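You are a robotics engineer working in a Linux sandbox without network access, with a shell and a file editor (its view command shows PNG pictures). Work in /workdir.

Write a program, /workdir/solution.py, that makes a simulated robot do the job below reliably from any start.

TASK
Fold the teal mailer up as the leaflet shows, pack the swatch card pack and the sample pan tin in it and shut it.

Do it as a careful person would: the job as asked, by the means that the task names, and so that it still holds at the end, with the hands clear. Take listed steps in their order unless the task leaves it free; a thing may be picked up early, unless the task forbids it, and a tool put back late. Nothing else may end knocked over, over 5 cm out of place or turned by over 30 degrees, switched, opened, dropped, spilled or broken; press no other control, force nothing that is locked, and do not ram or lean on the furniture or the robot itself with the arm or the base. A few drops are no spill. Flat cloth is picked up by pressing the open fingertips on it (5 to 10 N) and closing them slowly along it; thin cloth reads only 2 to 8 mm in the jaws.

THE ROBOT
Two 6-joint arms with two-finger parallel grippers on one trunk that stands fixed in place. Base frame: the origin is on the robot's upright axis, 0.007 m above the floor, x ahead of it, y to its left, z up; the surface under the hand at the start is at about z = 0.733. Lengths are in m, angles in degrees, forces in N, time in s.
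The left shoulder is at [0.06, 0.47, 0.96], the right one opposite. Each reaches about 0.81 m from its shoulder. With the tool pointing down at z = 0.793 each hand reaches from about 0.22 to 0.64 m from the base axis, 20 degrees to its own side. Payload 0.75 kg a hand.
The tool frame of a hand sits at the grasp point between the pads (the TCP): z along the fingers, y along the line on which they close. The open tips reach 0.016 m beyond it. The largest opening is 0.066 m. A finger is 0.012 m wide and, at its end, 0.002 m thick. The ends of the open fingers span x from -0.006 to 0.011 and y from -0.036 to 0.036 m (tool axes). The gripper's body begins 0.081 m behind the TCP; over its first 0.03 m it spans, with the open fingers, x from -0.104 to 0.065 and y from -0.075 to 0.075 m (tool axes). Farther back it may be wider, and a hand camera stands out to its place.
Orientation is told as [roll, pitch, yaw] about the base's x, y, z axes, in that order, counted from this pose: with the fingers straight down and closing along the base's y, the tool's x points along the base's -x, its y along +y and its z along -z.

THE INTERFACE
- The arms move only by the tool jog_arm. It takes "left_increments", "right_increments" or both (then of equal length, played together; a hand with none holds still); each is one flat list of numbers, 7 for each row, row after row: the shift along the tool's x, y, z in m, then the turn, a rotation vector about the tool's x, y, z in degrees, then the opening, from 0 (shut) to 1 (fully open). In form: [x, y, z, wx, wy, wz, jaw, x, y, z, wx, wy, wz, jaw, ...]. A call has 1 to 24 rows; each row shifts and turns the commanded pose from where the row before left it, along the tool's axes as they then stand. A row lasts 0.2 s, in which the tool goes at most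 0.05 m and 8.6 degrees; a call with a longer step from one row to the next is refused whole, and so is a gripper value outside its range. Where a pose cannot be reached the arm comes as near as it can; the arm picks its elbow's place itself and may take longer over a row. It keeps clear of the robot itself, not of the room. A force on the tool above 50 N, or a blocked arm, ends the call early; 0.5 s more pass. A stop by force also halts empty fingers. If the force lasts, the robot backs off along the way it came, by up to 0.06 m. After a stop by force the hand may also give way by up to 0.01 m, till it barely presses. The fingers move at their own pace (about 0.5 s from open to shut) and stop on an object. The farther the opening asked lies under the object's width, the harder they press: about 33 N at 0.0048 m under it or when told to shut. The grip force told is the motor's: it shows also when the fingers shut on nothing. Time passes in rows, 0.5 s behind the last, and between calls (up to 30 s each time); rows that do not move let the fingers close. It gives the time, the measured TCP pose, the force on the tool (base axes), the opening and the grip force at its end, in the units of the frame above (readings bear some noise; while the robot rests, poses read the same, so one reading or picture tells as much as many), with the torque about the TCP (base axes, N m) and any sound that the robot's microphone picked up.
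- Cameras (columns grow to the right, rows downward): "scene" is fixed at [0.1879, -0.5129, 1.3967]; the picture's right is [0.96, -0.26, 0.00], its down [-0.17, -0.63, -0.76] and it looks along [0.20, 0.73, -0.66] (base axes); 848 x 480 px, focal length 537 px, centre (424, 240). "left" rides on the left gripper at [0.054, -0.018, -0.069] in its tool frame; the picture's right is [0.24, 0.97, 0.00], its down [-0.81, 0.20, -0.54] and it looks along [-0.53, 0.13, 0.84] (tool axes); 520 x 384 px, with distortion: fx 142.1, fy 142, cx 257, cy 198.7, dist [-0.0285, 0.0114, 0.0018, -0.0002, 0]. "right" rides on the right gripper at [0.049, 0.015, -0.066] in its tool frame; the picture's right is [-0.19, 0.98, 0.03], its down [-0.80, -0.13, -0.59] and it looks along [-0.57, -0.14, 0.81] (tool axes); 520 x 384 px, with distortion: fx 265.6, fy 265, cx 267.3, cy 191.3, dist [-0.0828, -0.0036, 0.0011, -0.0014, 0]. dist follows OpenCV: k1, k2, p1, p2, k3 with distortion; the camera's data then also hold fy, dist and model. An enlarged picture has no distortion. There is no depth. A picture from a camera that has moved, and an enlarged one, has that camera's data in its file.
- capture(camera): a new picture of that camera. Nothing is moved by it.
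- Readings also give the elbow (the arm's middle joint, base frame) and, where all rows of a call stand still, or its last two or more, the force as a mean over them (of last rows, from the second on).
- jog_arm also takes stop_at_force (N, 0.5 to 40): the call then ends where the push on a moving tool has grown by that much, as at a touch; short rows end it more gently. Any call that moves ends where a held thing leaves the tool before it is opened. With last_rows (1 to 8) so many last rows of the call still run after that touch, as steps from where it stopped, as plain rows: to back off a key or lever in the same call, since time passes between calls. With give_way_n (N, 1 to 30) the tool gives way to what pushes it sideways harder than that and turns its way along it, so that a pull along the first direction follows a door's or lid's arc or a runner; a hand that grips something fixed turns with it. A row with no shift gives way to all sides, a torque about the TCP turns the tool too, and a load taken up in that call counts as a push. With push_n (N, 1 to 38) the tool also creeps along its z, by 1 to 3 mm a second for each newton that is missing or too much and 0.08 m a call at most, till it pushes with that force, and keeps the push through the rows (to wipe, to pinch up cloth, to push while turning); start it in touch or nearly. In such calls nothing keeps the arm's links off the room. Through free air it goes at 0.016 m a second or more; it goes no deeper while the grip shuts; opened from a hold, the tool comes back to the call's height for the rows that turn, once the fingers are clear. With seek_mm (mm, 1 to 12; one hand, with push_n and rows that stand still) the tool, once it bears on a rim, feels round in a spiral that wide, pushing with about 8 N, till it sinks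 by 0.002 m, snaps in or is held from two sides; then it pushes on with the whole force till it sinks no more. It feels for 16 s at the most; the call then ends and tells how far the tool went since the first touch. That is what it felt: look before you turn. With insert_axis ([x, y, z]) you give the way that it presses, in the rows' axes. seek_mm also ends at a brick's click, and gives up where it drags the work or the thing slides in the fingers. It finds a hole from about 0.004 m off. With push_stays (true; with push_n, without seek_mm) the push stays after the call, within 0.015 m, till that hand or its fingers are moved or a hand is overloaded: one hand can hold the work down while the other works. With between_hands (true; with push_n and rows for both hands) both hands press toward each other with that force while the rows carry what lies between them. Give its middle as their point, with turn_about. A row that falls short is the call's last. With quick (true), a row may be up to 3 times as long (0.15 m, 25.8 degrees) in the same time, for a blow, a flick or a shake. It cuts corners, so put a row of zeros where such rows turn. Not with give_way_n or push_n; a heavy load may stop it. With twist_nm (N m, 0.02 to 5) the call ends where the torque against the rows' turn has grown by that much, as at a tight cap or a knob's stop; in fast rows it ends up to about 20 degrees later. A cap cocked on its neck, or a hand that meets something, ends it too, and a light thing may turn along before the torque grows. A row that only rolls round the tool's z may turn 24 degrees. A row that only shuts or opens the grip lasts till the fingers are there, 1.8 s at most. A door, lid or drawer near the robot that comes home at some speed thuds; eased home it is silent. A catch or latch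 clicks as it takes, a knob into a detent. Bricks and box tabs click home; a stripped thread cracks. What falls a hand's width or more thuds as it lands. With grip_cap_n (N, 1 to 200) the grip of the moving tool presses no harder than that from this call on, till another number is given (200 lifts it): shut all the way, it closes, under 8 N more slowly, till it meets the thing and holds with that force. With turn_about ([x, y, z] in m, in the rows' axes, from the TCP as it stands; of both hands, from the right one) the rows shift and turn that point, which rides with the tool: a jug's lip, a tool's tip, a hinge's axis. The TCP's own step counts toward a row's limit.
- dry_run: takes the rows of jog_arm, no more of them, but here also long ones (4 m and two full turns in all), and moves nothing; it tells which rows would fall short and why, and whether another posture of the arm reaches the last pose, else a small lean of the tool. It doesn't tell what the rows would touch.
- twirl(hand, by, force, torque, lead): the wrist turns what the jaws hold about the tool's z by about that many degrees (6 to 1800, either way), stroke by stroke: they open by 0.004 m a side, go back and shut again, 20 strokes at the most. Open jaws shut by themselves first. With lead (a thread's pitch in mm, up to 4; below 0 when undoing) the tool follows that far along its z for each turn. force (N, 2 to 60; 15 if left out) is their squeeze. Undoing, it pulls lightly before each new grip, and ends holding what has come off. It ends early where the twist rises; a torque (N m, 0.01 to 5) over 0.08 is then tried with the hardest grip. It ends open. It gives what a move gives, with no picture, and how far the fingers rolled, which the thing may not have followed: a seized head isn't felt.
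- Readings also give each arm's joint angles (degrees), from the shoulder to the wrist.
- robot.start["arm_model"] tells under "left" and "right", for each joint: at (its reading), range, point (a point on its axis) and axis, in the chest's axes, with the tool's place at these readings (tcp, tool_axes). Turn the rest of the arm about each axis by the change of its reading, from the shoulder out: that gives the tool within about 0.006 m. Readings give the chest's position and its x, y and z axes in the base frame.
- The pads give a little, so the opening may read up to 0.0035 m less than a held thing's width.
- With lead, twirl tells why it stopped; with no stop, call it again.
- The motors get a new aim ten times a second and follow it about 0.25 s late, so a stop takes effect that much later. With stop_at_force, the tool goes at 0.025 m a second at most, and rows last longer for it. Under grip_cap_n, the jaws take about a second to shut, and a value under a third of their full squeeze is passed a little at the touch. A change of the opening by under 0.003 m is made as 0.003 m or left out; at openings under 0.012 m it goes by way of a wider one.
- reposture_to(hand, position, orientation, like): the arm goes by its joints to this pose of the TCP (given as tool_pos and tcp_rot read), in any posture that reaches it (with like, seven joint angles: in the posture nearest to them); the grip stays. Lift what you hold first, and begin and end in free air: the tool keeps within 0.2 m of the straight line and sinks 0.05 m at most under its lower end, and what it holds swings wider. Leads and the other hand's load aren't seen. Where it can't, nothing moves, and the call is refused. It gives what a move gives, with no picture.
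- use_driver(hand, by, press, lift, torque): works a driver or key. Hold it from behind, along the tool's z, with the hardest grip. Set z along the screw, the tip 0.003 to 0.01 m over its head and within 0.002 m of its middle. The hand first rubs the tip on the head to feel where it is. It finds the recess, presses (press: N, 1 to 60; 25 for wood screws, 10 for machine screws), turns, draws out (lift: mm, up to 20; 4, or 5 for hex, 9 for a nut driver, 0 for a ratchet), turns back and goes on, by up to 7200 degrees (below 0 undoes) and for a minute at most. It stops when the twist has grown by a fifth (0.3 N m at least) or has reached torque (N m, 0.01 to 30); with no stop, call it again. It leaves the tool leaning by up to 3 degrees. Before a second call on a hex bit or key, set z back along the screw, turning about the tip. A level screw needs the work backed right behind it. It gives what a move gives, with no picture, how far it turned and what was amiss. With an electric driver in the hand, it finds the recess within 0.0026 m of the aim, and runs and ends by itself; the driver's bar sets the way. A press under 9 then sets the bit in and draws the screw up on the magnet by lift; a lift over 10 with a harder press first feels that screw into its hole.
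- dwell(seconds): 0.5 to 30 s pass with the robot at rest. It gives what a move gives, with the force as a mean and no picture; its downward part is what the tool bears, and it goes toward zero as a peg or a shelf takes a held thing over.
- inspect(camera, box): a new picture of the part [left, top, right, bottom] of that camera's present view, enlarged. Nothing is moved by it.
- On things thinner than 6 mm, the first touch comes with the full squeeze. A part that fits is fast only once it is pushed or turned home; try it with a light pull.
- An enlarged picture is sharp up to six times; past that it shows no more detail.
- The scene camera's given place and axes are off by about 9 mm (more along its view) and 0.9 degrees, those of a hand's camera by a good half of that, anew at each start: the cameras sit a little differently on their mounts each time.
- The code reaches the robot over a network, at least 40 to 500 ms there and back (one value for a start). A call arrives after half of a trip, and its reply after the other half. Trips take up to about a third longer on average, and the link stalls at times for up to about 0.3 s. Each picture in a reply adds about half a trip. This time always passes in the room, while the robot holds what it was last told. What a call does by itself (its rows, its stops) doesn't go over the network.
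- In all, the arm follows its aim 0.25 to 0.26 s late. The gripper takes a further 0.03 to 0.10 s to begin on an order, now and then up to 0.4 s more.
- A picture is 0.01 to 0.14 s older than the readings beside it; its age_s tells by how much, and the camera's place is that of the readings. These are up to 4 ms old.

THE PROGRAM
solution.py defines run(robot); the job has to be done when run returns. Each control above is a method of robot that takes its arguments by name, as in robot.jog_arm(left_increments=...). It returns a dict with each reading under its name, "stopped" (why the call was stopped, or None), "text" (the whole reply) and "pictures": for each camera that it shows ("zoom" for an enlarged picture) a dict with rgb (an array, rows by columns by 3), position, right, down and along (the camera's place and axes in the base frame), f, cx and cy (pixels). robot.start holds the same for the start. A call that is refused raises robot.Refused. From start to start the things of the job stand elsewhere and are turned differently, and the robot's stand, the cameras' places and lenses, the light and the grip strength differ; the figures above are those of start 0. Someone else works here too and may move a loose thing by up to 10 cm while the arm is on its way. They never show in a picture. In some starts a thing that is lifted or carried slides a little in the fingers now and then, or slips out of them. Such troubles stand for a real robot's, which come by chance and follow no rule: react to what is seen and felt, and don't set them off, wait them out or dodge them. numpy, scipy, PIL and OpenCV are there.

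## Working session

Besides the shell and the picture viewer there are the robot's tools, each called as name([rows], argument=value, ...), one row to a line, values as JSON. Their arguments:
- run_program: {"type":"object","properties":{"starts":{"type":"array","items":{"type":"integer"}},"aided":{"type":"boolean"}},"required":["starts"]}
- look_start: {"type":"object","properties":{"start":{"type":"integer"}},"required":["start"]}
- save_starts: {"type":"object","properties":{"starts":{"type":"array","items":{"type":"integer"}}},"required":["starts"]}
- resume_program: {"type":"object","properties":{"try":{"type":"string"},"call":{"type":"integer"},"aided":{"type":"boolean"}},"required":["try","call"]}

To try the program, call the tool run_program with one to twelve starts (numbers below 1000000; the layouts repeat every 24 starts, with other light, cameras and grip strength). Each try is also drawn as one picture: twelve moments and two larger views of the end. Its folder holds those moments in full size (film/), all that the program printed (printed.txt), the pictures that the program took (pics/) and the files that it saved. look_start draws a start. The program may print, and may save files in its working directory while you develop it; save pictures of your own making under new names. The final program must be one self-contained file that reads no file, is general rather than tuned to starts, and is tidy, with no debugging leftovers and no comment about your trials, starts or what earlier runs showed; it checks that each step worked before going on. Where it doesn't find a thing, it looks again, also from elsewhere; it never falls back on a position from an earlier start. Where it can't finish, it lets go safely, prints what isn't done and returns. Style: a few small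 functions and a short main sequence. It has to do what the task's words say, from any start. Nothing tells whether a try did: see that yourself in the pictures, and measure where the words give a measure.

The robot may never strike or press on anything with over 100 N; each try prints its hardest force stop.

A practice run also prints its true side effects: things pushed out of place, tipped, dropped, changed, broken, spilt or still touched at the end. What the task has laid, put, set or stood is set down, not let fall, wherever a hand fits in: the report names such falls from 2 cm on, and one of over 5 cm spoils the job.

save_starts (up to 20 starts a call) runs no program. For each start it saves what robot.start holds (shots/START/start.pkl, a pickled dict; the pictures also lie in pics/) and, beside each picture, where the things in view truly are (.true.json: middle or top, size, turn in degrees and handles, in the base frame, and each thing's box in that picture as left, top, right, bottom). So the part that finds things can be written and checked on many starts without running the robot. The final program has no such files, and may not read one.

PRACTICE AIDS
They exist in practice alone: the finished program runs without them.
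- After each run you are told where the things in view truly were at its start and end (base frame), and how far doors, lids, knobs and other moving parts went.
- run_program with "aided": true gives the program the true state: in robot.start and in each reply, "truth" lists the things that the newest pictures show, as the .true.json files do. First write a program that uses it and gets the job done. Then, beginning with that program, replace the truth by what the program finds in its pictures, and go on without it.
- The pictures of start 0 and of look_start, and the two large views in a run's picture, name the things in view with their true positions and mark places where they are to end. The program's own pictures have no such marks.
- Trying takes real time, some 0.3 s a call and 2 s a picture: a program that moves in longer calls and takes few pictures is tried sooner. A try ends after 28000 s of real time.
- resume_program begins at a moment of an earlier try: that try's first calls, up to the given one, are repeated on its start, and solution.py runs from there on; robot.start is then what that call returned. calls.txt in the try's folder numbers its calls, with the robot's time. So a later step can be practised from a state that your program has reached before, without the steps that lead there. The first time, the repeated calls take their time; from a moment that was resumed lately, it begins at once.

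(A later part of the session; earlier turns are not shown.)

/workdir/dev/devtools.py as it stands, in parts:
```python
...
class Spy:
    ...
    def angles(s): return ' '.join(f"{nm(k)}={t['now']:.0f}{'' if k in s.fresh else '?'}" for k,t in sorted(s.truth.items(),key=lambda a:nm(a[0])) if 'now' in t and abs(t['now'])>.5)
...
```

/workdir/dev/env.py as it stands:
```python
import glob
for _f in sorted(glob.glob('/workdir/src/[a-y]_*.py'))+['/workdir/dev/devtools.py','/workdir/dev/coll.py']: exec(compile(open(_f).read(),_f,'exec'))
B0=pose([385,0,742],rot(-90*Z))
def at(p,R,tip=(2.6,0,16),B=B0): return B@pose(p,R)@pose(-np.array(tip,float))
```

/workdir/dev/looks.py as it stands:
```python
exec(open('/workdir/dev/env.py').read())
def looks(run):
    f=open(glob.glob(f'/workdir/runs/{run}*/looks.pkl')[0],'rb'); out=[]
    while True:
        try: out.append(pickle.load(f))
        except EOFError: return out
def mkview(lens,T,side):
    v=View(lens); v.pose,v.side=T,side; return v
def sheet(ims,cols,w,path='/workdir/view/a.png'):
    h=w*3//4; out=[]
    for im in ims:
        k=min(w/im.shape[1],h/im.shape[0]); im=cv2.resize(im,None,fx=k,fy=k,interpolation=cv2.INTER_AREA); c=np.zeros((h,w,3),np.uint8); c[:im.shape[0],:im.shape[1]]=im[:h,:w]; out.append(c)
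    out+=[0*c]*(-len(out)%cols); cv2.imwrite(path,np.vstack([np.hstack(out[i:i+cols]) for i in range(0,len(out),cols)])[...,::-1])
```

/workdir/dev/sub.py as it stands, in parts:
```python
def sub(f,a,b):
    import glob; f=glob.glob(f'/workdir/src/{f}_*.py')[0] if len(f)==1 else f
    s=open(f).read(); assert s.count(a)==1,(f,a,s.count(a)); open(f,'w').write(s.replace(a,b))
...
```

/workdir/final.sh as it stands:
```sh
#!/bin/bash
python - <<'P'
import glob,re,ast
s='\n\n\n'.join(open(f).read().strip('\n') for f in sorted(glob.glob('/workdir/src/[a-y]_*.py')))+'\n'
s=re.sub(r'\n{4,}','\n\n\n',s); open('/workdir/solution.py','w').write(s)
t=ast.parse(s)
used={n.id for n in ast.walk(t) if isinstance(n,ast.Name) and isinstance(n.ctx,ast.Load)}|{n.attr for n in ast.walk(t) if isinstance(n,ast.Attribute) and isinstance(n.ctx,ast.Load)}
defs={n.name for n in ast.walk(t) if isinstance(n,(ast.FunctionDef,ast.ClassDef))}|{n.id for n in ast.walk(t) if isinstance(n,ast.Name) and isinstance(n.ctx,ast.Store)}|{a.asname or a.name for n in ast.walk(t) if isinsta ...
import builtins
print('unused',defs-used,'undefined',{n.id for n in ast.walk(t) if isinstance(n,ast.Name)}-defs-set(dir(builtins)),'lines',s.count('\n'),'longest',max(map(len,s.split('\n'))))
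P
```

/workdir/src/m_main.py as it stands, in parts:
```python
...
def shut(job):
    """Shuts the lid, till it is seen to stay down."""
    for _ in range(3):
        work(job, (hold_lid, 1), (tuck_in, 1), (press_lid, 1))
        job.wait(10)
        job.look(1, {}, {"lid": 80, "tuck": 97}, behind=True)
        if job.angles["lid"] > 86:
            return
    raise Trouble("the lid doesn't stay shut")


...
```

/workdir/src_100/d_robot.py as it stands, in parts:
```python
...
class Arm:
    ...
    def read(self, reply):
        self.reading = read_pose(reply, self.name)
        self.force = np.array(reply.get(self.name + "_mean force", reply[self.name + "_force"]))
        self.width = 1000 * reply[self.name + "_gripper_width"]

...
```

resume_program(try="100_start360003", call=551, aided=true)

```text
start 360003: the program ran to its end; ended at 2787 s after 278 calls; force stops 0; side effects: none; picture: runs/104_start360003/film.png
truly, at the start (base frame, m): teal mailer middle [0.466, -0.159, 0.736], turned -10.0 degrees; swatch card pack middle [0.287, -0.469, 0.744], turned -18.0 degrees; teal mailer inside top [0.467, -0.155, 0.738], turned -10.0 degrees; sample pan tin middle [0.455, 0.205, 0.743], turned -174.0 degrees; teal mailer left lid wing middle [0.402, 0.014, 0.736], turned to 0.0 degrees (shut 90.0, open 0.0); teal mailer left back ear middle [0.379, -0.064, 0.736], turned to 0.0 degrees (shut 90.0, open 0.0); teal mailer lid middle [0.494, -0.002, 0.736], turned to -0.0 degrees (shut 90.0, open 0.0); teal mailer left wall top middle [0.323, -0.134, 0.736], turned to -0.0 degrees (shut 90.0, open 0.0); teal mailer tuck flap middle [0.507, 0.072, 0.736], turned to -0.0 degrees (shut 90.0, open 0.0); teal mailer back wall middle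 [0.48, -0.08, 0.736], turned to -0.0 degrees (shut 90.0, open 0.0); teal mailer left outer wall middle [0.355, -0.14, 0.736], turned to -0.0 degrees (shut 90.0, open 0.0); teal mailer left inner wall middle [0.292, -0.129, 0.736], turned to -0.0 degrees (shut 90.0, open 0.0); teal mailer front wall middle [0.452, -0.238, 0.736], turned to 0.0 degrees (shut 90.0, open 0.0); teal mailer right lid wing middle [0.585, -0.018, 0.736], turned to 0.0 degrees (shut 90.0, open 0.0); teal mailer left front ear middle [0.351, -0.219, 0.736], turned to -0.0 degrees (shut 90.0, open 0.0); teal mailer right back ear middle [0.581, -0.099, 0.736], turned to 0.0 degrees (shut 90.0, open 0.0)
truly, at the end (base frame, m): teal mailer middle [0.38, -0.004, 0.736], turned -86.0 degrees; teal mailer inside top [0.384, -0.004, 0.738], turned -86.0 degrees; teal mailer left wall top middle [0.375, 0.076, 0.794], turned to 92.5 degrees (shut 90.0, open 0.0); teal mailer right wall top middle [0.386, -0.084, 0.794], turned to 90.4 degrees (shut 90.0, open 0.0); teal mailer right front ear middle [0.357, -0.086, 0.764], turned to 89.4 degrees (shut 90.0, open 0.0); teal mailer left outer wall middle [0.374, 0.079, 0.766], turned to 89.5 degrees (shut 90.0, open 0.0); teal mailer right outer wall middle [0.386, -0.087, 0.766], turned to 89.5 degrees (shut 90.0, open 0.0); teal mailer left inner wall middle [0.375, 0.072, 0.766], turned to 86.8 degrees (shut 90.0, open 0.0); teal mailer left lid wing middle [0.376, 0.068, 0.771], turned to 90.0 degrees (shut 90.0, open 0.0); teal mailer right inner wall middle [0.386, -0.08, 0.766], turned to 88.9 degrees (shut 90.0, open 0.0); teal mailer right lid wing middle [0.387, -0.076, 0.771], turned to 89.2 degrees (shut 90.0, open 0.0)
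truly, parts that move: teal mailer left lid wing turns from 90 (shut) to 0 (open) degrees: 0 at the start, 0 to 150.6 on the way, 90 at the end; teal mailer left back ear turns from 90 (shut) to 0 (open) degrees: 0 at the start, 0 to 89.5 on the way, 89.4 at the end; teal mailer lid turns from 90 (shut) to 0 (open) degrees: -0 at the start, -3.4 to 91.5 on the way, 91.5 at the end; teal mailer left wall top turns from 90 (shut) to 0 (open) degrees: -0 at the start, -0 to 92.6 on the way, 92.5 at the end; teal mailer tuck flap turns from 90 (shut) to 0 (open) degrees: -0 at the start, -0 to 110.4 on the way, 88 at the end; teal mailer back wall turns from 90 (shut) to 0 (open) degrees: -0 at the start, -0 to 91.3 on the way, 91.1 at the end; teal mailer left outer wall turns from 90 (shut) to 0 (open) degrees: -0 at the start, -0 to 89.5 on the way, 89.5 at the end; teal mailer left inner wall turns from 90 (shut) to 0 (open) degrees: -0 at the start, -0 to 86.8 on the way, 86.8 at the end
```

```bash
cd /workdir && grep -A3 "set_down" runs/104_start360003/log.txt | cut -c1-150; cat runs/104_start360003/steps.txt | sed 's/np.float64//g' | cut -c1-170; python - <<'E'
exec(open('/workdir/dev/looks.py').read())
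R=[r for r in looks('104_start360003') if r['prior'][1]['lid']>78 and r['views'][0][2]>0]
print([r['n'] for r in R])
ims=[cv2.resize(r['views'][0][0]['rgb'][...,::-1],(400,290)) for r in R][-4:]
cv2.imwrite('/tmp/o.png',np.hstack(ims))
E
```

```text
586 [set_down] R(-32 5 12) e(1 0 0) F(10 -5 4) w47 box(1 1 0 y0 t0)  w[-30 3 180 z8 t12] a[-320 71 91 z0 t0]
587 R(-32 5 12) e(1 0 0) F(-4 2 0) w57 box(1 1 0 y0 t0)  w[-32 3 180 z4 t0] a[-320 71 91 z0 t0]
588 R(-17 -3 93) e(-1 0 0) F(-11 7 -3) w57 box(1 1 0 y0 t0)  w[-32 3 180 z4 t0] a[-320 71 91 z0 t0]
589 [put_in] R(173 -12 123) e(-3 0 1) F(-6 5 -2) w57 box(1 1 0 y0 t0)  w[-32 3 180 z4 t0] a[-320 71 91 z0 t0]
--
623 [set_down] L(34 5 12) e(2 2 6) F(-9 -5 8) w43 box(1 1 0 y0 t0)  w[-32 3 180 z3 t0] a[37 6 179 z8 t12]
624 L(34 5 12) e(2 1 1) F(-5 -3 3) w54 box(1 1 0 y0 t0)  w[-32 3 180 z4 t0] a[37 6 179 z3 t0]
625 L(19 -3 93) e(-1 -1 -3) F(10 7 -4) w54 box(1 0 0 y0 t0)  w[-32 2 180 z4 t0] a[36 5 179 z3 t0]
626 [put_in] L(-171 -12 123) e(2 -1 0) F(6 7 -2) w54 box(1 0 0 y0 t0)  w[-32 2 180 z4 t0] a[36 5 179 z3 t0]
566 pack_items round [393 -1 -92] err [0 1 0] [288 -467 73]89 [472 320 180]89
569 work R q87 front=89 back=90 Rfe=89 Rbe=89 Rout=90 Rtop=91 Rinn=89 Lfe=89 Lbe=89 Lout=90 Ltop=93 Linn=87
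603 pack_items round [393 -1 -92] err [0 1 0] [396 32 -92]90 [472 320 180]89
606 work R q86
640 pack_items round [392 -1 -92] err [0 2 0] [396 32 -92]91 [397 -37 -93]89
CK packed 643 t1979
646 work L q85
661 work R q87 d [-2 -1 0]
676 work R q91 tuck=61
689 work R q90/87 d [-2 0 0] Rwin=89
696 hold_middle R q88
706 hold_middle L q88
717 work L q88/79 lid=-3(+3) Lwin=90
CK creased 723 t2288
726 work L q87
734 work L q87 lid=47 tuck=80
755 run R q64/89 d [-2 -1 0] lid=77 tuck=99(+10)
LID 80 [((91.0), (91.3), (0.64)), ((76.7), (91.4), (0.89))] Lbe=89 Lfe=89 Linn=87 Lout=90 Ltop=92 Lwin=90 Rbe=89? Rfe=89? Rinn=89 Rout=90 Rtop=90 Rwin=89 back=91 front=89
762 work L q84 tuck=99(+10)
779 run R q64/87 d [-3 -2 0] lid=85 tuck=94(+4)
LID 84 [((91.0), (90.8), (0.64)), ((85.0), (90.9), (0.87))] Lbe=89 Lfe=89 Linn=87 Lout=90 Ltop=92 Lwin=90 Rbe=89? Rfe=89 Rinn=89 Rout=90 Rtop=90 Rwin=89 back=91? front=89
784 work L q88
801 run R q88/88 d [-2 -1 0] lid=90 tuck=90
LID 87 [((89.2), (91.2), (0.88)), ((89.1), (91.3), (0.88))] Lbe=89 Lfe=89 Linn=87 Lout=90 Ltop=92 Lwin=90 Rbe=89? Rfe=89 Rinn=89 Rout=90 Rtop=90 Rwin=89 back=91? front=89
806 work L q91
823 run R q86/84 d [-2 -1 0]
LID 93 [((91.3), (91.3), (0.86)), ((89.0), (91.3), (0.84))] Lbe=89 Lfe=89 Linn=87 Lout=90 Ltop=92 Lwin=90 Rbe=89? Rfe=89 Rinn=89 Rout=90 Rtop=90 Rwin=89 back=91? front=89
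END 829 t2787 real1029
[755, 779, 801, 823]
```

View /tmp/o.png

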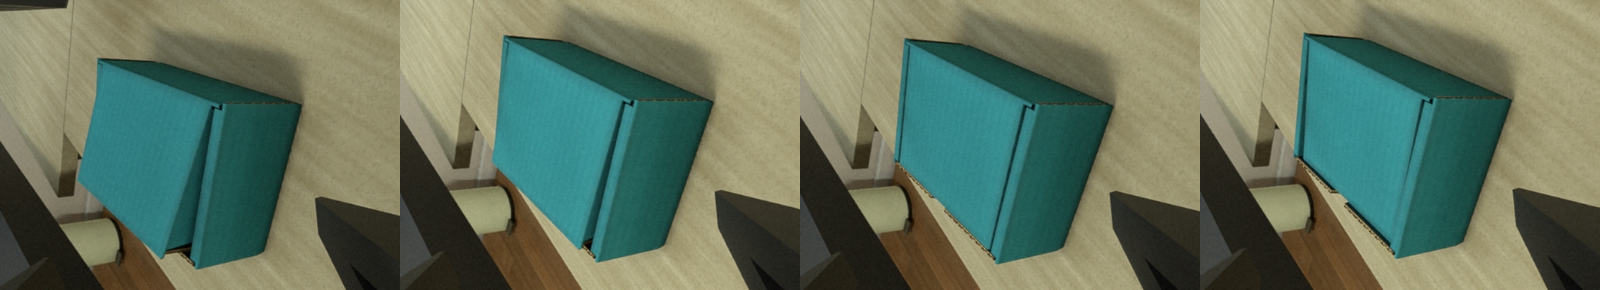

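```bash
cd /workdir && python - <<'E'
exec(open('dev/sub.py').read())
sub('m','job.angles["lid"] > 86','job.angles["lid"] > 87')
E
sed -n 59,140p src/k_place.py; sed -n 194,226p runs/100_start456009/calls.txt | awk '{printf "%s %s %s; ",$1,$2,substr($4,1,3)}'; ls runs/100_start456009; cat src/g_sides.py | sed -n 70,142p
```

```text
def probe(job, s, T):
    """Presses the shut fingertips down at a pose on the mailer. Gives the height at which they stop."""
    job.rig.move({s: job.frame @ pose(14 * Z) @ T}, {s: 0})
    job.rig.settle(s, job.frame @ pose(7 * Z) @ T)
    job.rig.move({s: [job.frame @ pose(-1.5 * Z) @ T] * 2}, step=2)
    return job.hand(s)[2, 3]


def enter_slot(job, s, T):
    """Feels about a pose on the mailer till the shut fingertips sink into the slot there. Gives their pose in it, or None."""
    beside = probe(job, s, pose(-8 * X) @ T)
    if any(probe(job, s, pose(dx * X) @ T) < beside - 1.5 for dx in (0.3, -1.2, 1.8, 0.3, -2.7, 3.3, -4.2, 4.8)):
        return pose((beside - 3.6 - T[2, 3]) * Z) @ T


def near(A, B, mm, degrees):
    return (abs(place_of(inv(A) @ B)) < [mm, mm, degrees]).all()


def reached(s, held, frames):
    return list(takewhile(lambda frame: slack(s, frame @ held) > 0, frames))


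def slide(job, s, T, frames):
    """Takes the mailer through poses by the fingertips in its slot, making up for their play as the pictures show it."""
    rig, held = job.rig, T
    for part in (*np.array_split(frames, 1 + len(frames) // 8), *[frames[-1:]] * 6):
        if not (part := reached(s, held, part)) or near(job.frame, frames[-1], 3, 1.2):
            break
        rig.move({s: [frame @ held for frame in part]}, step=6, turn=3, stop_at_force=30)
        job.frame = track_mailer([rig.look_from_scene(), rig.look(s)], part[-1], job.angles)
        held = inv(job.frame) @ rig.arms[s].aim
        if norm((held - T)[:3, 3]) > 16:
            return
    rig.move({s: job.frame @ T}, step=3, turn=3)


def drag(job, path):
    """Slides the mailer along a path by a slot of its base, as far as one arm reaches."""
    rig = job.rig
    slots = [(s, tip([76.75 * x, 0, -0.5], tool(-Z, e * X))) for s, x, e in product((1, -1), repeat=3)]
    s, T = max(slots, key=lambda slot: len(reached(*slot, path)) + min(slack(slot[0], frame @ slot[1]) for frame in path) / 1000)
    if not (frames := reached(s, T, path)):
        raise Trouble("the mailer lies out of reach")
    rig.travel(s, in_reach(s, job.frame @ pose(120 * Z) @ T), OPEN, parked(s))
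    if job.locate(rig.look(s)) and norm((job.frame - path[0])[:2, 3]) < 15:
        if (held := enter_slot(job, s, T)) is not None:
            with suppress(Trouble):  # the fingertips may jam on the table
                slide(job, s, held, frames)
        job.shift(s, 60 * Z, step=6)


def set_out(job):
    """Brings the mailer to where both hands can work on it, with the things to pack out of the way."""
    for attempt in range(14):
        views = look_for_items(job)
        covered = (panel_at(carry(inv(job.frame), TABLE_GRID)) > 0) | (distance_to(np.array([item.pose[:3, 3] for item in job.items])) < 40)
        path, place, moves = plan(job, table_top(views, job.frame[2, 3], covered))
        if moves:
            move_aside(job, *moves[0], place)
        elif not near(path[-1], job.frame, 8 + attempt / 2, 2.5 + attempt / 5):
            drag(job, path)
        else:
            return
    raise Trouble("the mailer couldn't be brought within reach of both hands")


194 421.3 cap; 195 423.5 jog; 196 423.6 cap; 197 423.6 cap; 198 425.9 jog; 199 435.1 jog; 200 440.5 jog; 201 443.9 jog; 202 443.9 cap; 203 446.3 jog; 204 447.3 jog; 205 448.9 jog; 206 450.6 jog; 207 452.1 jog; 208 453.7 jog; 209 455.5 jog; 210 456.2 jog; 211 457.2 jog; 212 459.0 jog; 213 461.8 jog; 214 461.9 cap; 215 462.0 cap; 216 463.5 jog; 217 463.5 cap; 218 463.6 cap; 219 464.6 jog; 220 464.7 cap; 221 464.8 cap; 222 466.4 jog; 223 469.2 jog; 224 474.5 jog; 225 478.1 jog; 226 479.3 jog; calls.txt
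film
film.png
pics
printed.txt
solution.py
    job.go(s, [astride(x, z, 47) for x, z in ((72, 70), (100, 72), (145, 50))], step=5)


def roll_inner(job, s):
    """Holds the outer wall up with one finger and rolls the inner wall down with the other, till its tab meets the base."""
    def rolled(angle):
        x, z = 77.5 - 46 * cos(angle) - 1.5 * sin(angle), 61.5 - 46 * sin(angle) + 1.5 * cos(angle)
        tilt = np.interp(angle, [-55, -20, 0, 50], [58, 35, 25, 0])
        jaw = min((86 - x) / cos(tilt), OPEN)
        return astride(x, z, tilt, jaw, -tilt / 6), jaw

    first = rolled(-55)[0]
    job.follow(s, [(pose(offset) @ first, OPEN) for offset in ([62, 0, 0], [40, 0, -4], [20, 0, -1], [0, 0, 0])], step=5)
    job.follow(s, [rolled(angle) for angle in sweep(-55, 76)], step=3)
    job.go(s, [astride(79, 17)] * 3, 0, step=2)


def latch_inner(job, s, squeeze):
    """Pinches a rolled wall shut at its foot and, with so many newtons of grip, draws its tab down into the slot."""
    for _ in range(4):
        job.go(s, astride(78, 11), 24, step=2)
        job.go(s, [astride(79, 11), astride(79, 11)])
        job.go(s, [astride(80, 11)] * 4, 0)
        if job.grip(s, 0) < 10.5:
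            break
    job.grip(s, 0, grip_cap_n=squeeze)
    height = job.hand(s)[2, 3]
    for _ in range(6):
        job.shift(s, -4 * Z, step=2)
        if job.rig.clicked or job.hand(s)[2, 3] < min(height - 4, 9) or job.rig.arms[s].force[2] > 31:
            break
    job.go(s, astride(80, 11), step=4)
    job.grip(s, 30, grip_cap_n=200)


def is_rolled(job, s):
    job.look(s, {("outer", s): 90, ("top", s): 86, ("inner", s): 93, "back": 88}, {("outer", s): 52, ("top", s): 50, ("inner", s): 62})
    return job.angles["outer", s] > 80


def press_top(job, s):
    """Presses a rolled wall's tab right home, with the fingertips across the wall's top."""
    T = tip([78, 0, 61], rot(20 * Z) @ rot(28 * X) @ lean(0, 0, -90))
    job.travel(s, pose([40, -10, 40]) @ T, 0)
    job.settle(s, pose(9 * Z) @ T)
    job.go(s, [pose([2, 0, -15]) @ T] * 4, step=3)
    job.go(s, pose(25 * Z) @ T)


def roll_side(job, s):
    """Rolls a raised side flap over the ears, till its tab is heard and seen to be home."""
    job.rig.clicked = False
    stand_back_wall(job, s)
    crease_top(job, s)
    roll_inner(job, s)
    for squeeze in (6, 12):
        if not job.rig.clicked:
            latch_inner(job, s, squeeze)
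    job.grip(s, 30)
    job.shift(s, 70 * Z)
    for presses in range(4):
        if not is_rolled(job, s):
            return False
        if presses and job.rig.clicked or presses == 3:
            break
        press_top(job, s)
    for name in ("outer", "top", "inner", "front ear", "back ear"):
        job.angles[name, s] = 90
        del job.play[name, s]
    job.play.update(front=1.5, back=1.5)
    return True
```

```bash
cd /workdir && ./final.sh && cp solution.py final_105.py && rm -rf src_105 && cp -r src src_105 && python -m py_compile solution.py && diff final_100.py final_105.py | grep -c '^[<>]'
```

```text
unused {'__init__', 'run', '_'} undefined {'trouble'} lines 1652 longest 140
55
```

run_program(starts=[648000,672002,696007,720008,744010,768014,792016,816018,840019,864020,888021,912023])

```text
start 648000: the program ran to its end; ended at 2430 s after 851 calls; force stops 0; side effects: none; picture: runs/105_start648000/film.png
truly, at the start (base frame, m): teal mailer middle [0.358, 0.144, 0.734], turned -172.0 degrees; swatch card pack middle [0.449, -0.189, 0.741], turned 79.0 degrees; teal mailer inside top [0.359, 0.14, 0.736], turned -172.0 degrees; sample pan tin middle [0.442, 0.357, 0.742], turned 47.0 degrees; teal mailer left front ear middle [0.449, 0.236, 0.734], turned to -0.0 degrees (shut 90.0, open 0.0); teal mailer right lid wing middle [0.287, -0.027, 0.734], turned to 0.0 degrees (shut 90.0, open 0.0); teal mailer front wall middle [0.348, 0.223, 0.734], turned to 0.0 degrees (shut 90.0, open 0.0); teal mailer right back ear middle [0.267, 0.052, 0.734], turned to 0.0 degrees (shut 90.0, open 0.0); teal mailer lid middle [0.38, -0.014, 0.734], turned to -0.0 degrees (shut 90.0, open 0.0); teal mailer back wall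 middle [0.369, 0.064, 0.734], turned to -0.0 degrees (shut 90.0, open 0.0); teal mailer tuck flap middle [0.39, -0.089, 0.734], turned to -0.0 degrees (shut 90.0, open 0.0); teal mailer left outer wall middle [0.47, 0.159, 0.734], turned to -0.0 degrees (shut 90.0, open 0.0); teal mailer right outer wall middle [0.247, 0.129, 0.734], turned to -0.0 degrees (shut 90.0, open 0.0); teal mailer left wall top middle [0.502, 0.163, 0.734], turned to -0.0 degrees (shut 90.0, open 0.0); teal mailer right wall top middle [0.215, 0.124, 0.734], turned to -0.0 degrees (shut 90.0, open 0.0); teal mailer left inner wall middle [0.533, 0.167, 0.734], turned to -0.0 degrees (shut 90.0, open 0.0)
truly, at the end (base frame, m): teal mailer middle [0.381, 0.005, 0.734], turned -90.0 degrees; swatch card pack middle [0.384, 0.037, 0.744], turned 0.0 degrees; teal mailer inside top [0.385, 0.005, 0.736], turned -90.0 degrees; sample pan tin middle [0.385, -0.03, 0.745], turned -179.0 degrees; teal mailer left wall top middle [0.381, 0.085, 0.792], turned to 94.2 degrees (shut 90.0, open 0.0); teal mailer right wall top middle [0.382, -0.076, 0.792], turned to 92.4 degrees (shut 90.0, open 0.0); teal mailer left outer wall middle [0.381, 0.088, 0.763], turned to 89.5 degrees (shut 90.0, open 0.0); teal mailer left inner wall middle [0.381, 0.081, 0.764], turned to 85.1 degrees (shut 90.0, open 0.0); teal mailer left lid wing middle [0.382, 0.077, 0.769], turned to 88.9 degrees (shut 90.0, open 0.0); teal mailer right front ear middle [0.352, -0.076, 0.762], turned to 89.4 degrees (shut 90.0, open 0.0); teal mailer right outer wall middle [0.382, -0.079, 0.763], turned to 89.5 degrees (shut 90.0, open 0.0); teal mailer right inner wall middle [0.382, -0.072, 0.764], turned to 86.9 degrees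 (shut 90.0, open 0.0); teal mailer right lid wing middle [0.383, -0.068, 0.769], turned to 88.9 degrees (shut 90.0, open 0.0)
truly, parts that move: teal mailer left front ear turns from 90 (shut) to 0 (open) degrees: -0 at the start, -21.2 to 148.9 on the way, 89.4 at the end; teal mailer right lid wing turns from 90 (shut) to 0 (open) degrees: 0 at the start, 0 to 150.7 on the way, 88.9 at the end; teal mailer front wall turns from 90 (shut) to 0 (open) degrees: 0 at the start, 0 to 144.6 on the way, 89.1 at the end; teal mailer right back ear turns from 90 (shut) to 0 (open) degrees: 0 at the start, -22.3 to 141.2 on the way, 89.4 at the end; teal mailer lid turns from 90 (shut) to 0 (open) degrees: -0 at the start, -4.1 to 91.4 on the way, 91.4 at the end; teal mailer back wall turns from 90 (shut) to 0 (open) degrees: -0 at the start, -0.1 to 91.3 on the way, 91.3 at the end; teal mailer tuck flap turns from 90 (shut) to 0 (open) degrees: -0 at the start, -0 to 113.6 on the way, 88.2 at the end; teal mailer left outer wall turns from 90 (shut) to 0 (open) degrees: -0 at the start, -0 to 90.4 on the way, 89.5 at the end

start 672002: the program ran to its end; ended at 2419 s after 707 calls; force stops 0; side effects: none; picture: runs/105_start672002/film.png
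truly, at the start (base frame, m): teal mailer middle [0.408, -0.107, 0.732], turned -176.0 degrees; swatch card pack middle [0.268, -0.359, 0.74], turned -142.0 degrees; teal mailer inside top [0.408, -0.111, 0.734], turned -176.0 degrees; sample pan tin middle [0.622, 0.142, 0.739], turned -36.0 degrees; teal mailer tuck flap middle [0.424, -0.342, 0.732], turned to -0.0 degrees (shut 90.0, open 0.0); teal mailer lid middle [0.419, -0.267, 0.732], turned to -0.0 degrees (shut 90.0, open 0.0); teal mailer right lid wing middle [0.326, -0.273, 0.732], turned to 0.0 degrees (shut 90.0, open 0.0); teal mailer left lid wing middle [0.512, -0.261, 0.732], turned to 0.0 degrees (shut 90.0, open 0.0); teal mailer front wall middle [0.403, -0.028, 0.732], turned to 0.0 degrees (shut 90.0, open 0.0); teal mailer right front ear middle [0.3, -0.036, 0.732], turned to -0.0 degrees (shut 90.0, open 0.0); teal mailer back wall middle [0.413, -0.188, 0.732], turned to -0.0 degrees (shut 90.0, open 0.0); teal mailer right back ear middle [0.311, -0.193, 0.732], turned to 0.0 degrees (shut 90.0, open 0.0); teal mailer left back ear middle [0.515, -0.179, 0.732], turned to 0.0 degrees (shut 90.0, open 0.0); teal mailer left front ear middle [0.505, -0.022, 0.732], turned to -0.0 degrees (shut 90.0, open 0.0); teal mailer right outer wall middle [0.296, -0.115, 0.732], turned to -0.0 degrees (shut 90.0, open 0.0); teal mailer right wall top middle [0.263, -0.117, 0.732], turned to -0.0 degrees (shut 90.0, open 0.0)
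truly, at the end (base frame, m): teal mailer middle [0.385, 0.002, 0.732], turned -87.0 degrees; swatch card pack middle [0.388, 0.035, 0.743], turned 3.0 degrees; teal mailer inside top [0.389, 0.002, 0.734], turned -87.0 degrees; sample pan tin middle [0.392, -0.032, 0.742], turned 4.0 degrees; teal mailer left wall top middle [0.381, 0.082, 0.79], turned to 93.9 degrees (shut 90.0, open 0.0); teal mailer right wall top middle [0.389, -0.079, 0.79], turned to 93.6 degrees (shut 90.0, open 0.0); teal mailer left outer wall middle [0.38, 0.085, 0.762], turned to 89.5 degrees (shut 90.0, open 0.0); teal mailer right outer wall middle [0.389, -0.082, 0.762], turned to 89.5 degrees (shut 90.0, open 0.0); teal mailer left inner wall middle [0.381, 0.078, 0.762], turned to 85.4 degrees (shut 90.0, open 0.0); teal mailer right inner wall middle [0.389, -0.075, 0.762], turned to 85.7 degrees (shut 90.0, open 0.0); teal mailer right lid wing middle [0.39, -0.071, 0.767], turned to 89.5 degrees (shut 90.0, open 0.0)
truly, parts that move: teal mailer tuck flap turns from 90 (shut) to 0 (open) degrees: -0 at the start, -0 to 113.3 on the way, 88 at the end; teal mailer lid turns from 90 (shut) to 0 (open) degrees: -0 at the start, -3.5 to 91.5 on the way, 91.5 at the end; teal mailer right lid wing turns from 90 (shut) to 0 (open) degrees: 0 at the start, 0 to 150.1 on the way, 89.5 at the end; teal mailer left lid wing turns from 90 (shut) to 0 (open) degrees: 0 at the start, 0 to 150.3 on the way, 89.6 at the end; teal mailer front wall turns from 90 (shut) to 0 (open) degrees: 0 at the start, 0 to 144.7 on the way, 89.4 at the end; teal mailer right front ear turns from 90 (shut) to 0 (open) degrees: -0 at the start, -23.1 to 147.1 on the way, 89.4 at the end; teal mailer back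 wall turns from 90 (shut) to 0 (open) degrees: -0 at the start, -0.1 to 91.3 on the way, 90.9 at the end; teal mailer right back ear turns from 90 (shut) to 0 (open) degrees: 0 at the start, -22.6 to 144 on the way, 89.4 at the end

start 696007: the program ran to its end; ended at 2351 s after 748 calls; force stops 0; side effects: none; picture: runs/105_start696007/film.png
truly, at the start (base frame, m): teal mailer middle [0.362, 0.011, 0.744], turned -96.0 degrees; swatch card pack middle [0.258, -0.29, 0.751], turned 25.0 degrees; teal mailer inside top [0.366, 0.011, 0.746], turned -96.0 degrees; sample pan tin middle [0.347, 0.31, 0.752], turned -67.0 degrees; teal mailer right inner wall middle [0.343, -0.164, 0.744], turned to -0.0 degrees (shut 90.0, open 0.0); teal mailer right wall top middle [0.346, -0.133, 0.744], turned to -0.0 degrees (shut 90.0, open 0.0); teal mailer right outer wall middle [0.35, -0.101, 0.744], turned to -0.0 degrees (shut 90.0, open 0.0); teal mailer right back ear middle [0.43, -0.099, 0.744], turned to 0.0 degrees (shut 90.0, open 0.0); teal mailer right front ear middle [0.272, -0.082, 0.744], turned to -0.0 degrees (shut 90.0, open 0.0); teal mailer left inner wall middle [0.381, 0.186, 0.744], turned to -0.0 degrees (shut 90.0, open 0.0); teal mailer left wall top middle [0.378, 0.155, 0.744], turned to -0.0 degrees (shut 90.0, open 0.0); teal mailer right lid wing middle [0.511, -0.099, 0.744], turned to 0.0 degrees (shut 90.0, open 0.0); teal mailer left outer wall middle [0.374, 0.123, 0.744], turned to -0.0 degrees (shut 90.0, open 0.0); teal mailer left front ear middle [0.294, 0.121, 0.744], turned to -0.0 degrees (shut 90.0, open 0.0); teal mailer back wall middle [0.442, 0.002, 0.744], turned to -0.0 degrees (shut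 90.0, open 0.0); teal mailer left back ear middle [0.452, 0.104, 0.744], turned to 0.0 degrees (shut 90.0, open 0.0)
truly, at the end (base frame, m): teal mailer middle [0.37, -0.005, 0.744], turned -86.0 degrees; swatch card pack middle [0.371, 0.028, 0.754], turned -176.0 degrees; teal mailer inside top [0.374, -0.005, 0.746], turned -86.0 degrees; sample pan tin middle [0.375, -0.039, 0.755], turned -176.0 degrees; teal mailer right wall top middle [0.375, -0.085, 0.802], turned to 90.8 degrees (shut 90.0, open 0.0); teal mailer left wall top middle [0.364, 0.075, 0.802], turned to 93.7 degrees (shut 90.0, open 0.0); teal mailer right outer wall middle [0.375, -0.088, 0.773], turned to 89.5 degrees (shut 90.0, open 0.0); teal mailer left outer wall middle [0.364, 0.078, 0.773], turned to 89.5 degrees (shut 90.0, open 0.0); teal mailer right inner wall middle [0.374, -0.081, 0.774], turned to 88.5 degrees (shut 90.0, open 0.0); teal mailer right lid wing middle [0.375, -0.077, 0.779], turned to 88.9 degrees (shut 90.0, open 0.0); teal mailer left inner wall middle [0.365, 0.071, 0.774], turned to 85.6 degrees (shut 90.0, open 0.0)
truly, parts that move: teal mailer right inner wall turns from 90 (shut) to 0 (open) degrees: -0 at the start, -0 to 109 on the way, 88.5 at the end; teal mailer right wall top turns from 90 (shut) to 0 (open) degrees: -0 at the start, -0 to 91.1 on the way, 90.8 at the end; teal mailer right outer wall turns from 90 (shut) to 0 (open) degrees: -0 at the start, -2 to 90.8 on the way, 89.5 at the end; teal mailer right back ear turns from 90 (shut) to 0 (open) degrees: 0 at the start, -22.5 to 141 on the way, 89.4 at the end; teal mailer right front ear turns from 90 (shut) to 0 (open) degrees: -0 at the start, -23.7 to 152 on the way, 89.4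 at the end; teal mailer left inner wall turns from 90 (shut) to 0 (open) degrees: -0 at the start, -0 to 109.5 on the way, 85.6 at the end; teal mailer left wall top turns from 90 (shut) to 0 (open) degrees: -0 at the start, -0 to 98.9 on the way, 93.7 at the end; teal mailer right lid wing turns from 90 (shut) to 0 (open) degrees: 0 at the start, 0 to 149.1 on the way, 88.9 at the end

start 720008: the program ran to its end; ended at 2283 s after 766 calls; force stops 0; side effects: none; picture: runs/105_start720008/film.png
truly, at the start (base frame, m): teal mailer middle [0.336, 0.084, 0.737], turned -64.0 degrees; swatch card pack middle [0.517, -0.28, 0.744], turned 97.0 degrees; teal mailer inside top [0.34, 0.086, 0.739], turned -64.0 degrees; sample pan tin middle [0.352, 0.35, 0.745], turned 108.0 degrees; teal mailer right front ear middle [0.311, -0.043, 0.737], turned to -0.0 degrees (shut 90.0, open 0.0); teal mailer left lid wing middle [0.438, 0.238, 0.737], turned to 0.0 degrees (shut 90.0, open 0.0); teal mailer front wall middle [0.264, 0.048, 0.737], turned to 0.0 degrees (shut 90.0, open 0.0); teal mailer right outer wall middle [0.386, -0.017, 0.737], turned to -0.0 degrees (shut 90.0, open 0.0); teal mailer right wall top middle [0.4, -0.046, 0.737], turned to -0.0 degrees (shut 90.0, open 0.0); teal mailer right inner wall middle [0.414, -0.074, 0.737], turned to -0.0 degrees (shut 90.0, open 0.0); teal mailer left back ear middle [0.362, 0.211, 0.737], turned to 0.0 degrees (shut 90.0, open 0.0); teal mailer lid middle [0.479, 0.154, 0.737], turned to -0.0 degrees (shut 90.0, open 0.0); teal mailer tuck flap middle [0.546, 0.188, 0.737], turned to -0.0 degrees (shut 90.0, open 0.0); teal mailer right back ear middle [0.452, 0.027, 0.737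], turned to 0.0 degrees (shut 90.0, open 0.0); teal mailer back wall middle [0.408, 0.12, 0.737], turned to -0.0 degrees (shut 90.0, open 0.0); teal mailer left front ear middle [0.22, 0.141, 0.737], turned to -0.0 degrees (shut 90.0, open 0.0)
truly, at the end (base frame, m): teal mailer middle [0.385, 0.004, 0.737], turned -88.0 degrees; swatch card pack middle [0.387, 0.037, 0.747], turned 1.0 degrees; teal mailer inside top [0.389, 0.004, 0.739], turned -88.0 degrees; sample pan tin middle [0.39, -0.029, 0.748], turned 4.0 degrees; teal mailer left wall top middle [0.382, 0.085, 0.795], turned to 90.6 degrees (shut 90.0, open 0.0); teal mailer right wall top middle [0.387, -0.076, 0.795], turned to 91.7 degrees (shut 90.0, open 0.0); teal mailer left outer wall middle [0.382, 0.088, 0.767], turned to 89.5 degrees (shut 90.0, open 0.0); teal mailer right front ear middle [0.357, -0.077, 0.765], turned to 89.4 degrees (shut 90.0, open 0.0); teal mailer left inner wall middle [0.382, 0.081, 0.767], turned to 88.7 degrees (shut 90.0, open 0.0); teal mailer right outer wall middle [0.387, -0.079, 0.767], turned to 89.5 degrees (shut 90.0, open 0.0); teal mailer right inner wall middle [0.387, -0.072, 0.767], turned to 87.6 degrees (shut 90.0, open 0.0); teal mailer right lid wing middle [0.388, -0.068, 0.772], turned to 89.0 degrees (shut 90.0, open 0.0)
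truly, parts that move: teal mailer right front ear turns from 90 (shut) to 0 (open) degrees: -0 at the start, -21.5 to 152.2 on the way, 89.4 at the end; teal mailer left lid wing turns from 90 (shut) to 0 (open) degrees: 0 at the start, 0 to 149.7 on the way, 88.9 at the end; teal mailer front wall turns from 90 (shut) to 0 (open) degrees: 0 at the start, 0 to 144.2 on the way, 89.3 at the end; teal mailer right outer wall turns from 90 (shut) to 0 (open) degrees: -0 at the start, -2.5 to 90.7 on the way, 89.5 at the end; teal mailer right wall top turns from 90 (shut) to 0 (open) degrees: -0 at the start, -0.4 to 94.2 on the way, 91.7 at the end; teal mailer right inner wall turns from 90 (shut) to 0 (open) degrees: -0 at the start, -0 to 110.6 on the way, 87.6 at the end; teal mailer left back ear turns from 90 (shut) to 0 (open) degrees: 0 at the start, -19.8 to 138.3 on the way, 89.4 at the end; teal mailer lid turns from 90 (shut) to 0 (open) degrees: -0 at the start, -2.6 to 91.5 on the way, 91.5 at the end

start 744010: the program ran to its end; ended at 2617 s after 968 calls; force stops 0; side effects: none; picture: runs/105_start744010/film.png
truly, at the start (base frame, m): teal mailer middle [0.31, -0.201, 0.735], turned -111.0 degrees; swatch card pack middle [0.302, -0.486, 0.742], turned -29.0 degrees; teal mailer inside top [0.314, -0.202, 0.736], turned -111.0 degrees; sample pan tin middle [0.345, 0.137, 0.743], turned 31.0 degrees; teal mailer left front ear middle [0.272, -0.077, 0.735], turned to -0.0 degrees (shut 90.0, open 0.0); teal mailer left wall top middle [0.361, -0.065, 0.735], turned to -0.0 degrees (shut 90.0, open 0.0); teal mailer left outer wall middle [0.35, -0.096, 0.735], turned to -0.0 degrees (shut 90.0, open 0.0); teal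 mailer left inner wall middle [0.373, -0.036, 0.735], turned to -0.0 degrees (shut 90.0, open 0.0); teal mailer front wall middle [0.235, -0.173, 0.735], turned to 0.0 degrees (shut 90.0, open 0.0); teal mailer left back ear middle [0.42, -0.133, 0.735], turned to 0.0 degrees (shut 90.0, open 0.0); teal mailer right lid wing middle [0.427, -0.344, 0.735], turned to 0.0 degrees (shut 90.0, open 0.0); teal mailer right back ear middle [0.348, -0.325, 0.735], turned to 0.0 degrees (shut 90.0, open 0.0); teal mailer back wall middle [0.386, -0.229, 0.735], turned to -0.0 degrees (shut 90.0, open 0.0); teal mailer right inner wall middle [0.248, -0.366, 0.735], turned to -0.0 degrees (shut 90.0, open 0.0); teal mailer right wall top middle [0.259, -0.336, 0.735], turned to -0.0 degrees (shut 90.0, open 0.0); teal mailer left lid wing middle [0.493, -0.17, 0.735], turned to 0.0 degrees (shut 90.0, open 0.0)
truly, at the end (base frame, m): teal mailer middle [0.387, -0.018, 0.735], turned -88.0 degrees; swatch card pack middle [0.389, 0.017, 0.745], turned -179.0 degrees; teal mailer inside top [0.391, -0.018, 0.736], turned -88.0 degrees; sample pan tin middle [0.391, -0.049, 0.746], turned -178.0 degrees; teal mailer right wall top middle [0.389, -0.098, 0.793], turned to 92.0 degrees (shut 90.0, open 0.0); teal mailer right front ear middle [0.36, -0.099, 0.763], turned to 89.4 degrees (shut 90.0, open 0.0); teal mailer right outer wall middle [0.389, -0.102, 0.764], turned to 89.5 degrees (shut 90.0, open 0.0); teal mailer right lid wing middle [0.39, -0.091, 0.771], turned to 88.9 degrees (shut 90.0, open 0.0); teal mailer right inner wall middle [0.389, -0.095, 0.765], turned to 87.3 degrees (shut 90.0, open 0.0); teal mailer left wall top middle [0.385, 0.062, 0.793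], turned to 91.4 degrees (shut 90.0, open 0.0); teal mailer left outer wall middle [0.385, 0.065, 0.764], turned to 89.5 degrees (shut 90.0, open 0.0); mailer leaflet middle [0.669, -0.282, 0.866], turned -97.0 degrees; teal mailer left inner wall middle [0.385, 0.058, 0.765], turned to 87.9 degrees (shut 90.0, open 0.0); teal mailer lid middle [0.387, -0.018, 0.792], turned to 90.2 degrees (shut 90.0, open 0.0)
truly, parts that move: teal mailer left front ear turns from 90 (shut) to 0 (open) degrees: -0 at the start, -21.2 to 149.8 on the way, 89.4 at the end; teal mailer left wall top turns from 90 (shut) to 0 (open) degrees: -0 at the start, -0.2 to 99.1 on the way, 91.4 at the end; teal mailer left outer wall turns from 90 (shut) to 0 (open) degrees: -0 at the start, -0 to 90.5 on the way, 89.5 at the end; teal mailer left inner wall turns from 90 (shut) to 0 (open) degrees: -0 at the start, -0.1 to 109.3 on the way, 87.9 at the end; teal mailer front wall turns from 90 (shut) to 0 (open) degrees: 0 at the start, 0 to 144.7 on the way, 89.2 at the end; teal mailer left back ear turns from 90 (shut) to 0 (open) degrees: 0 at the start, -20.5 to 137.3 on the way, 89.4 at the end; teal mailer right lid wing turns from 90 (shut) to 0 (open) degrees: 0 at the start, 0 to 152.4 on the way, 88.9 at the end; teal mailer right back ear turns from 90 (shut) to 0 (open) degrees: 0 at the start, -21.9 to 144.1 on the way, 89.4 at the end

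start 768014: the program ran to its end; ended at 2285 s after 751 calls; force stops 0; side effects: none; picture: runs/105_start768014/film.png
truly, at the start (base frame, m): teal mailer middle [0.343, 0.018, 0.745], turned -103.0 degrees; swatch card pack middle [0.311, -0.278, 0.752], turned 29.0 degrees; teal mailer inside top [0.347, 0.017, 0.747], turned -103.0 degrees; sample pan tin middle [0.331, 0.344, 0.753], turned -103.0 degrees; teal mailer right front ear middle [0.243, -0.064, 0.745], turned to -0.0 degrees (shut 90.0, open 0.0); teal mailer right outer wall middle [0.317, -0.091, 0.745], turned to -0.0 degrees (shut 90.0, open 0.0); teal mailer right wall top middle [0.31, -0.123, 0.745], turned to -0.0 degrees (shut 90.0, open 0.0); teal mailer left front ear middle [0.289, 0.136, 0.745], turned to -0.0 degrees (shut 90.0, open 0.0); teal mailer right inner wall middle [0.303, -0.154, 0.745], turned to -0.0 degrees (shut 90.0, open 0.0); teal mailer left wall top middle [0.375, 0.159, 0.745], turned to -0.0 degrees (shut 90.0, open 0.0); teal mailer left outer wall middle [0.368, 0.128, 0.745], turned to -0.0 degrees (shut 90.0, open 0.0); teal mailer left inner wall middle [0.382, 0.19, 0.745], turned to -0.0 degrees (shut 90.0, open 0.0); teal mailer front wall middle [0.265, 0.036, 0.745], turned to 0.0 degrees (shut 90.0, open 0.0); teal mailer right back ear middle [0.397, -0.099, 0.745], turned to 0.0 degrees (shut 90.0, open 0.0); teal mailer left back ear middle [0.443, 0.1, 0.745], turned to 0.0 degrees (shut 90.0, open 0.0); teal mailer back wall middle [0.421, 0.0, 0.745], turned to -0.0 degrees (shut 90.0, open 0.0)
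truly, at the end (base frame, m): teal mailer middle [0.389, 0.003, 0.745], turned -88.0 degrees; swatch card pack middle [0.396, 0.032, 0.755], turned -180.0 degrees; sample pan tin middle [0.397, -0.031, 0.756], turned -179.0 degrees; teal mailer left wall top middle [0.387, 0.083, 0.803], turned to 91.2 degrees (shut 90.0, open 0.0); teal mailer right wall top middle [0.391, -0.078, 0.803], turned to 90.4 degrees (shut 90.0, open 0.0); teal mailer left outer wall middle [0.386, 0.086, 0.774], turned to 89.5 degrees (shut 90.0, open 0.0); teal mailer right front ear middle [0.362, -0.078, 0.773], turned to 89.4 degrees (shut 90.0, open 0.0); teal mailer left inner wall middle [0.387, 0.079, 0.775], turned to 88.0 degrees (shut 90.0, open 0.0); teal mailer right outer wall middle [0.391, -0.081, 0.774], turned to 89.5 degrees (shut 90.0, open 0.0); teal mailer right inner wall middle [0.391, -0.074, 0.775], turned to 88.9 degrees (shut 90.0, open 0.0); teal mailer right lid wing middle [0.392, -0.07, 0.78], turned to 88.9 degrees (shut 90.0, open 0.0)
truly, parts that move: teal mailer right front ear turns from 90 (shut) to 0 (open) degrees: -0 at the start, -15.8 to 147.9 on the way, 89.4 at the end; teal mailer right outer wall turns from 90 (shut) to 0 (open) degrees: -0 at the start, -0.8 to 90.6 on the way, 89.5 at the end; teal mailer right wall top turns from 90 (shut) to 0 (open) degrees: -0 at the start, -0 to 97.2 on the way, 90.4 at the end; teal mailer left front ear turns from 90 (shut) to 0 (open) degrees: -0 at the start, -16.9 to 146 on the way, 89.4 at the end; teal mailer right inner wall turns from 90 (shut) to 0 (open) degrees: -0 at the start, -0 to 110.9 on the way, 88.9 at the end; teal mailer left wall top turns from 90 (shut) to 0 (open) degrees: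 -0 at the start, -0 to 97.9 on the way, 91.2 at the end; teal mailer left outer wall turns from 90 (shut) to 0 (open) degrees: -0 at the start, -0 to 90.5 on the way, 89.5 at the end; teal mailer left inner wall turns from 90 (shut) to 0 (open) degrees: -0 at the start, -0 to 110.6 on the way, 88 at the end

start 792016: the program ran to its end; ended at 2319 s after 777 calls; force stops 0; side effects: none; picture: runs/105_start792016/film.png
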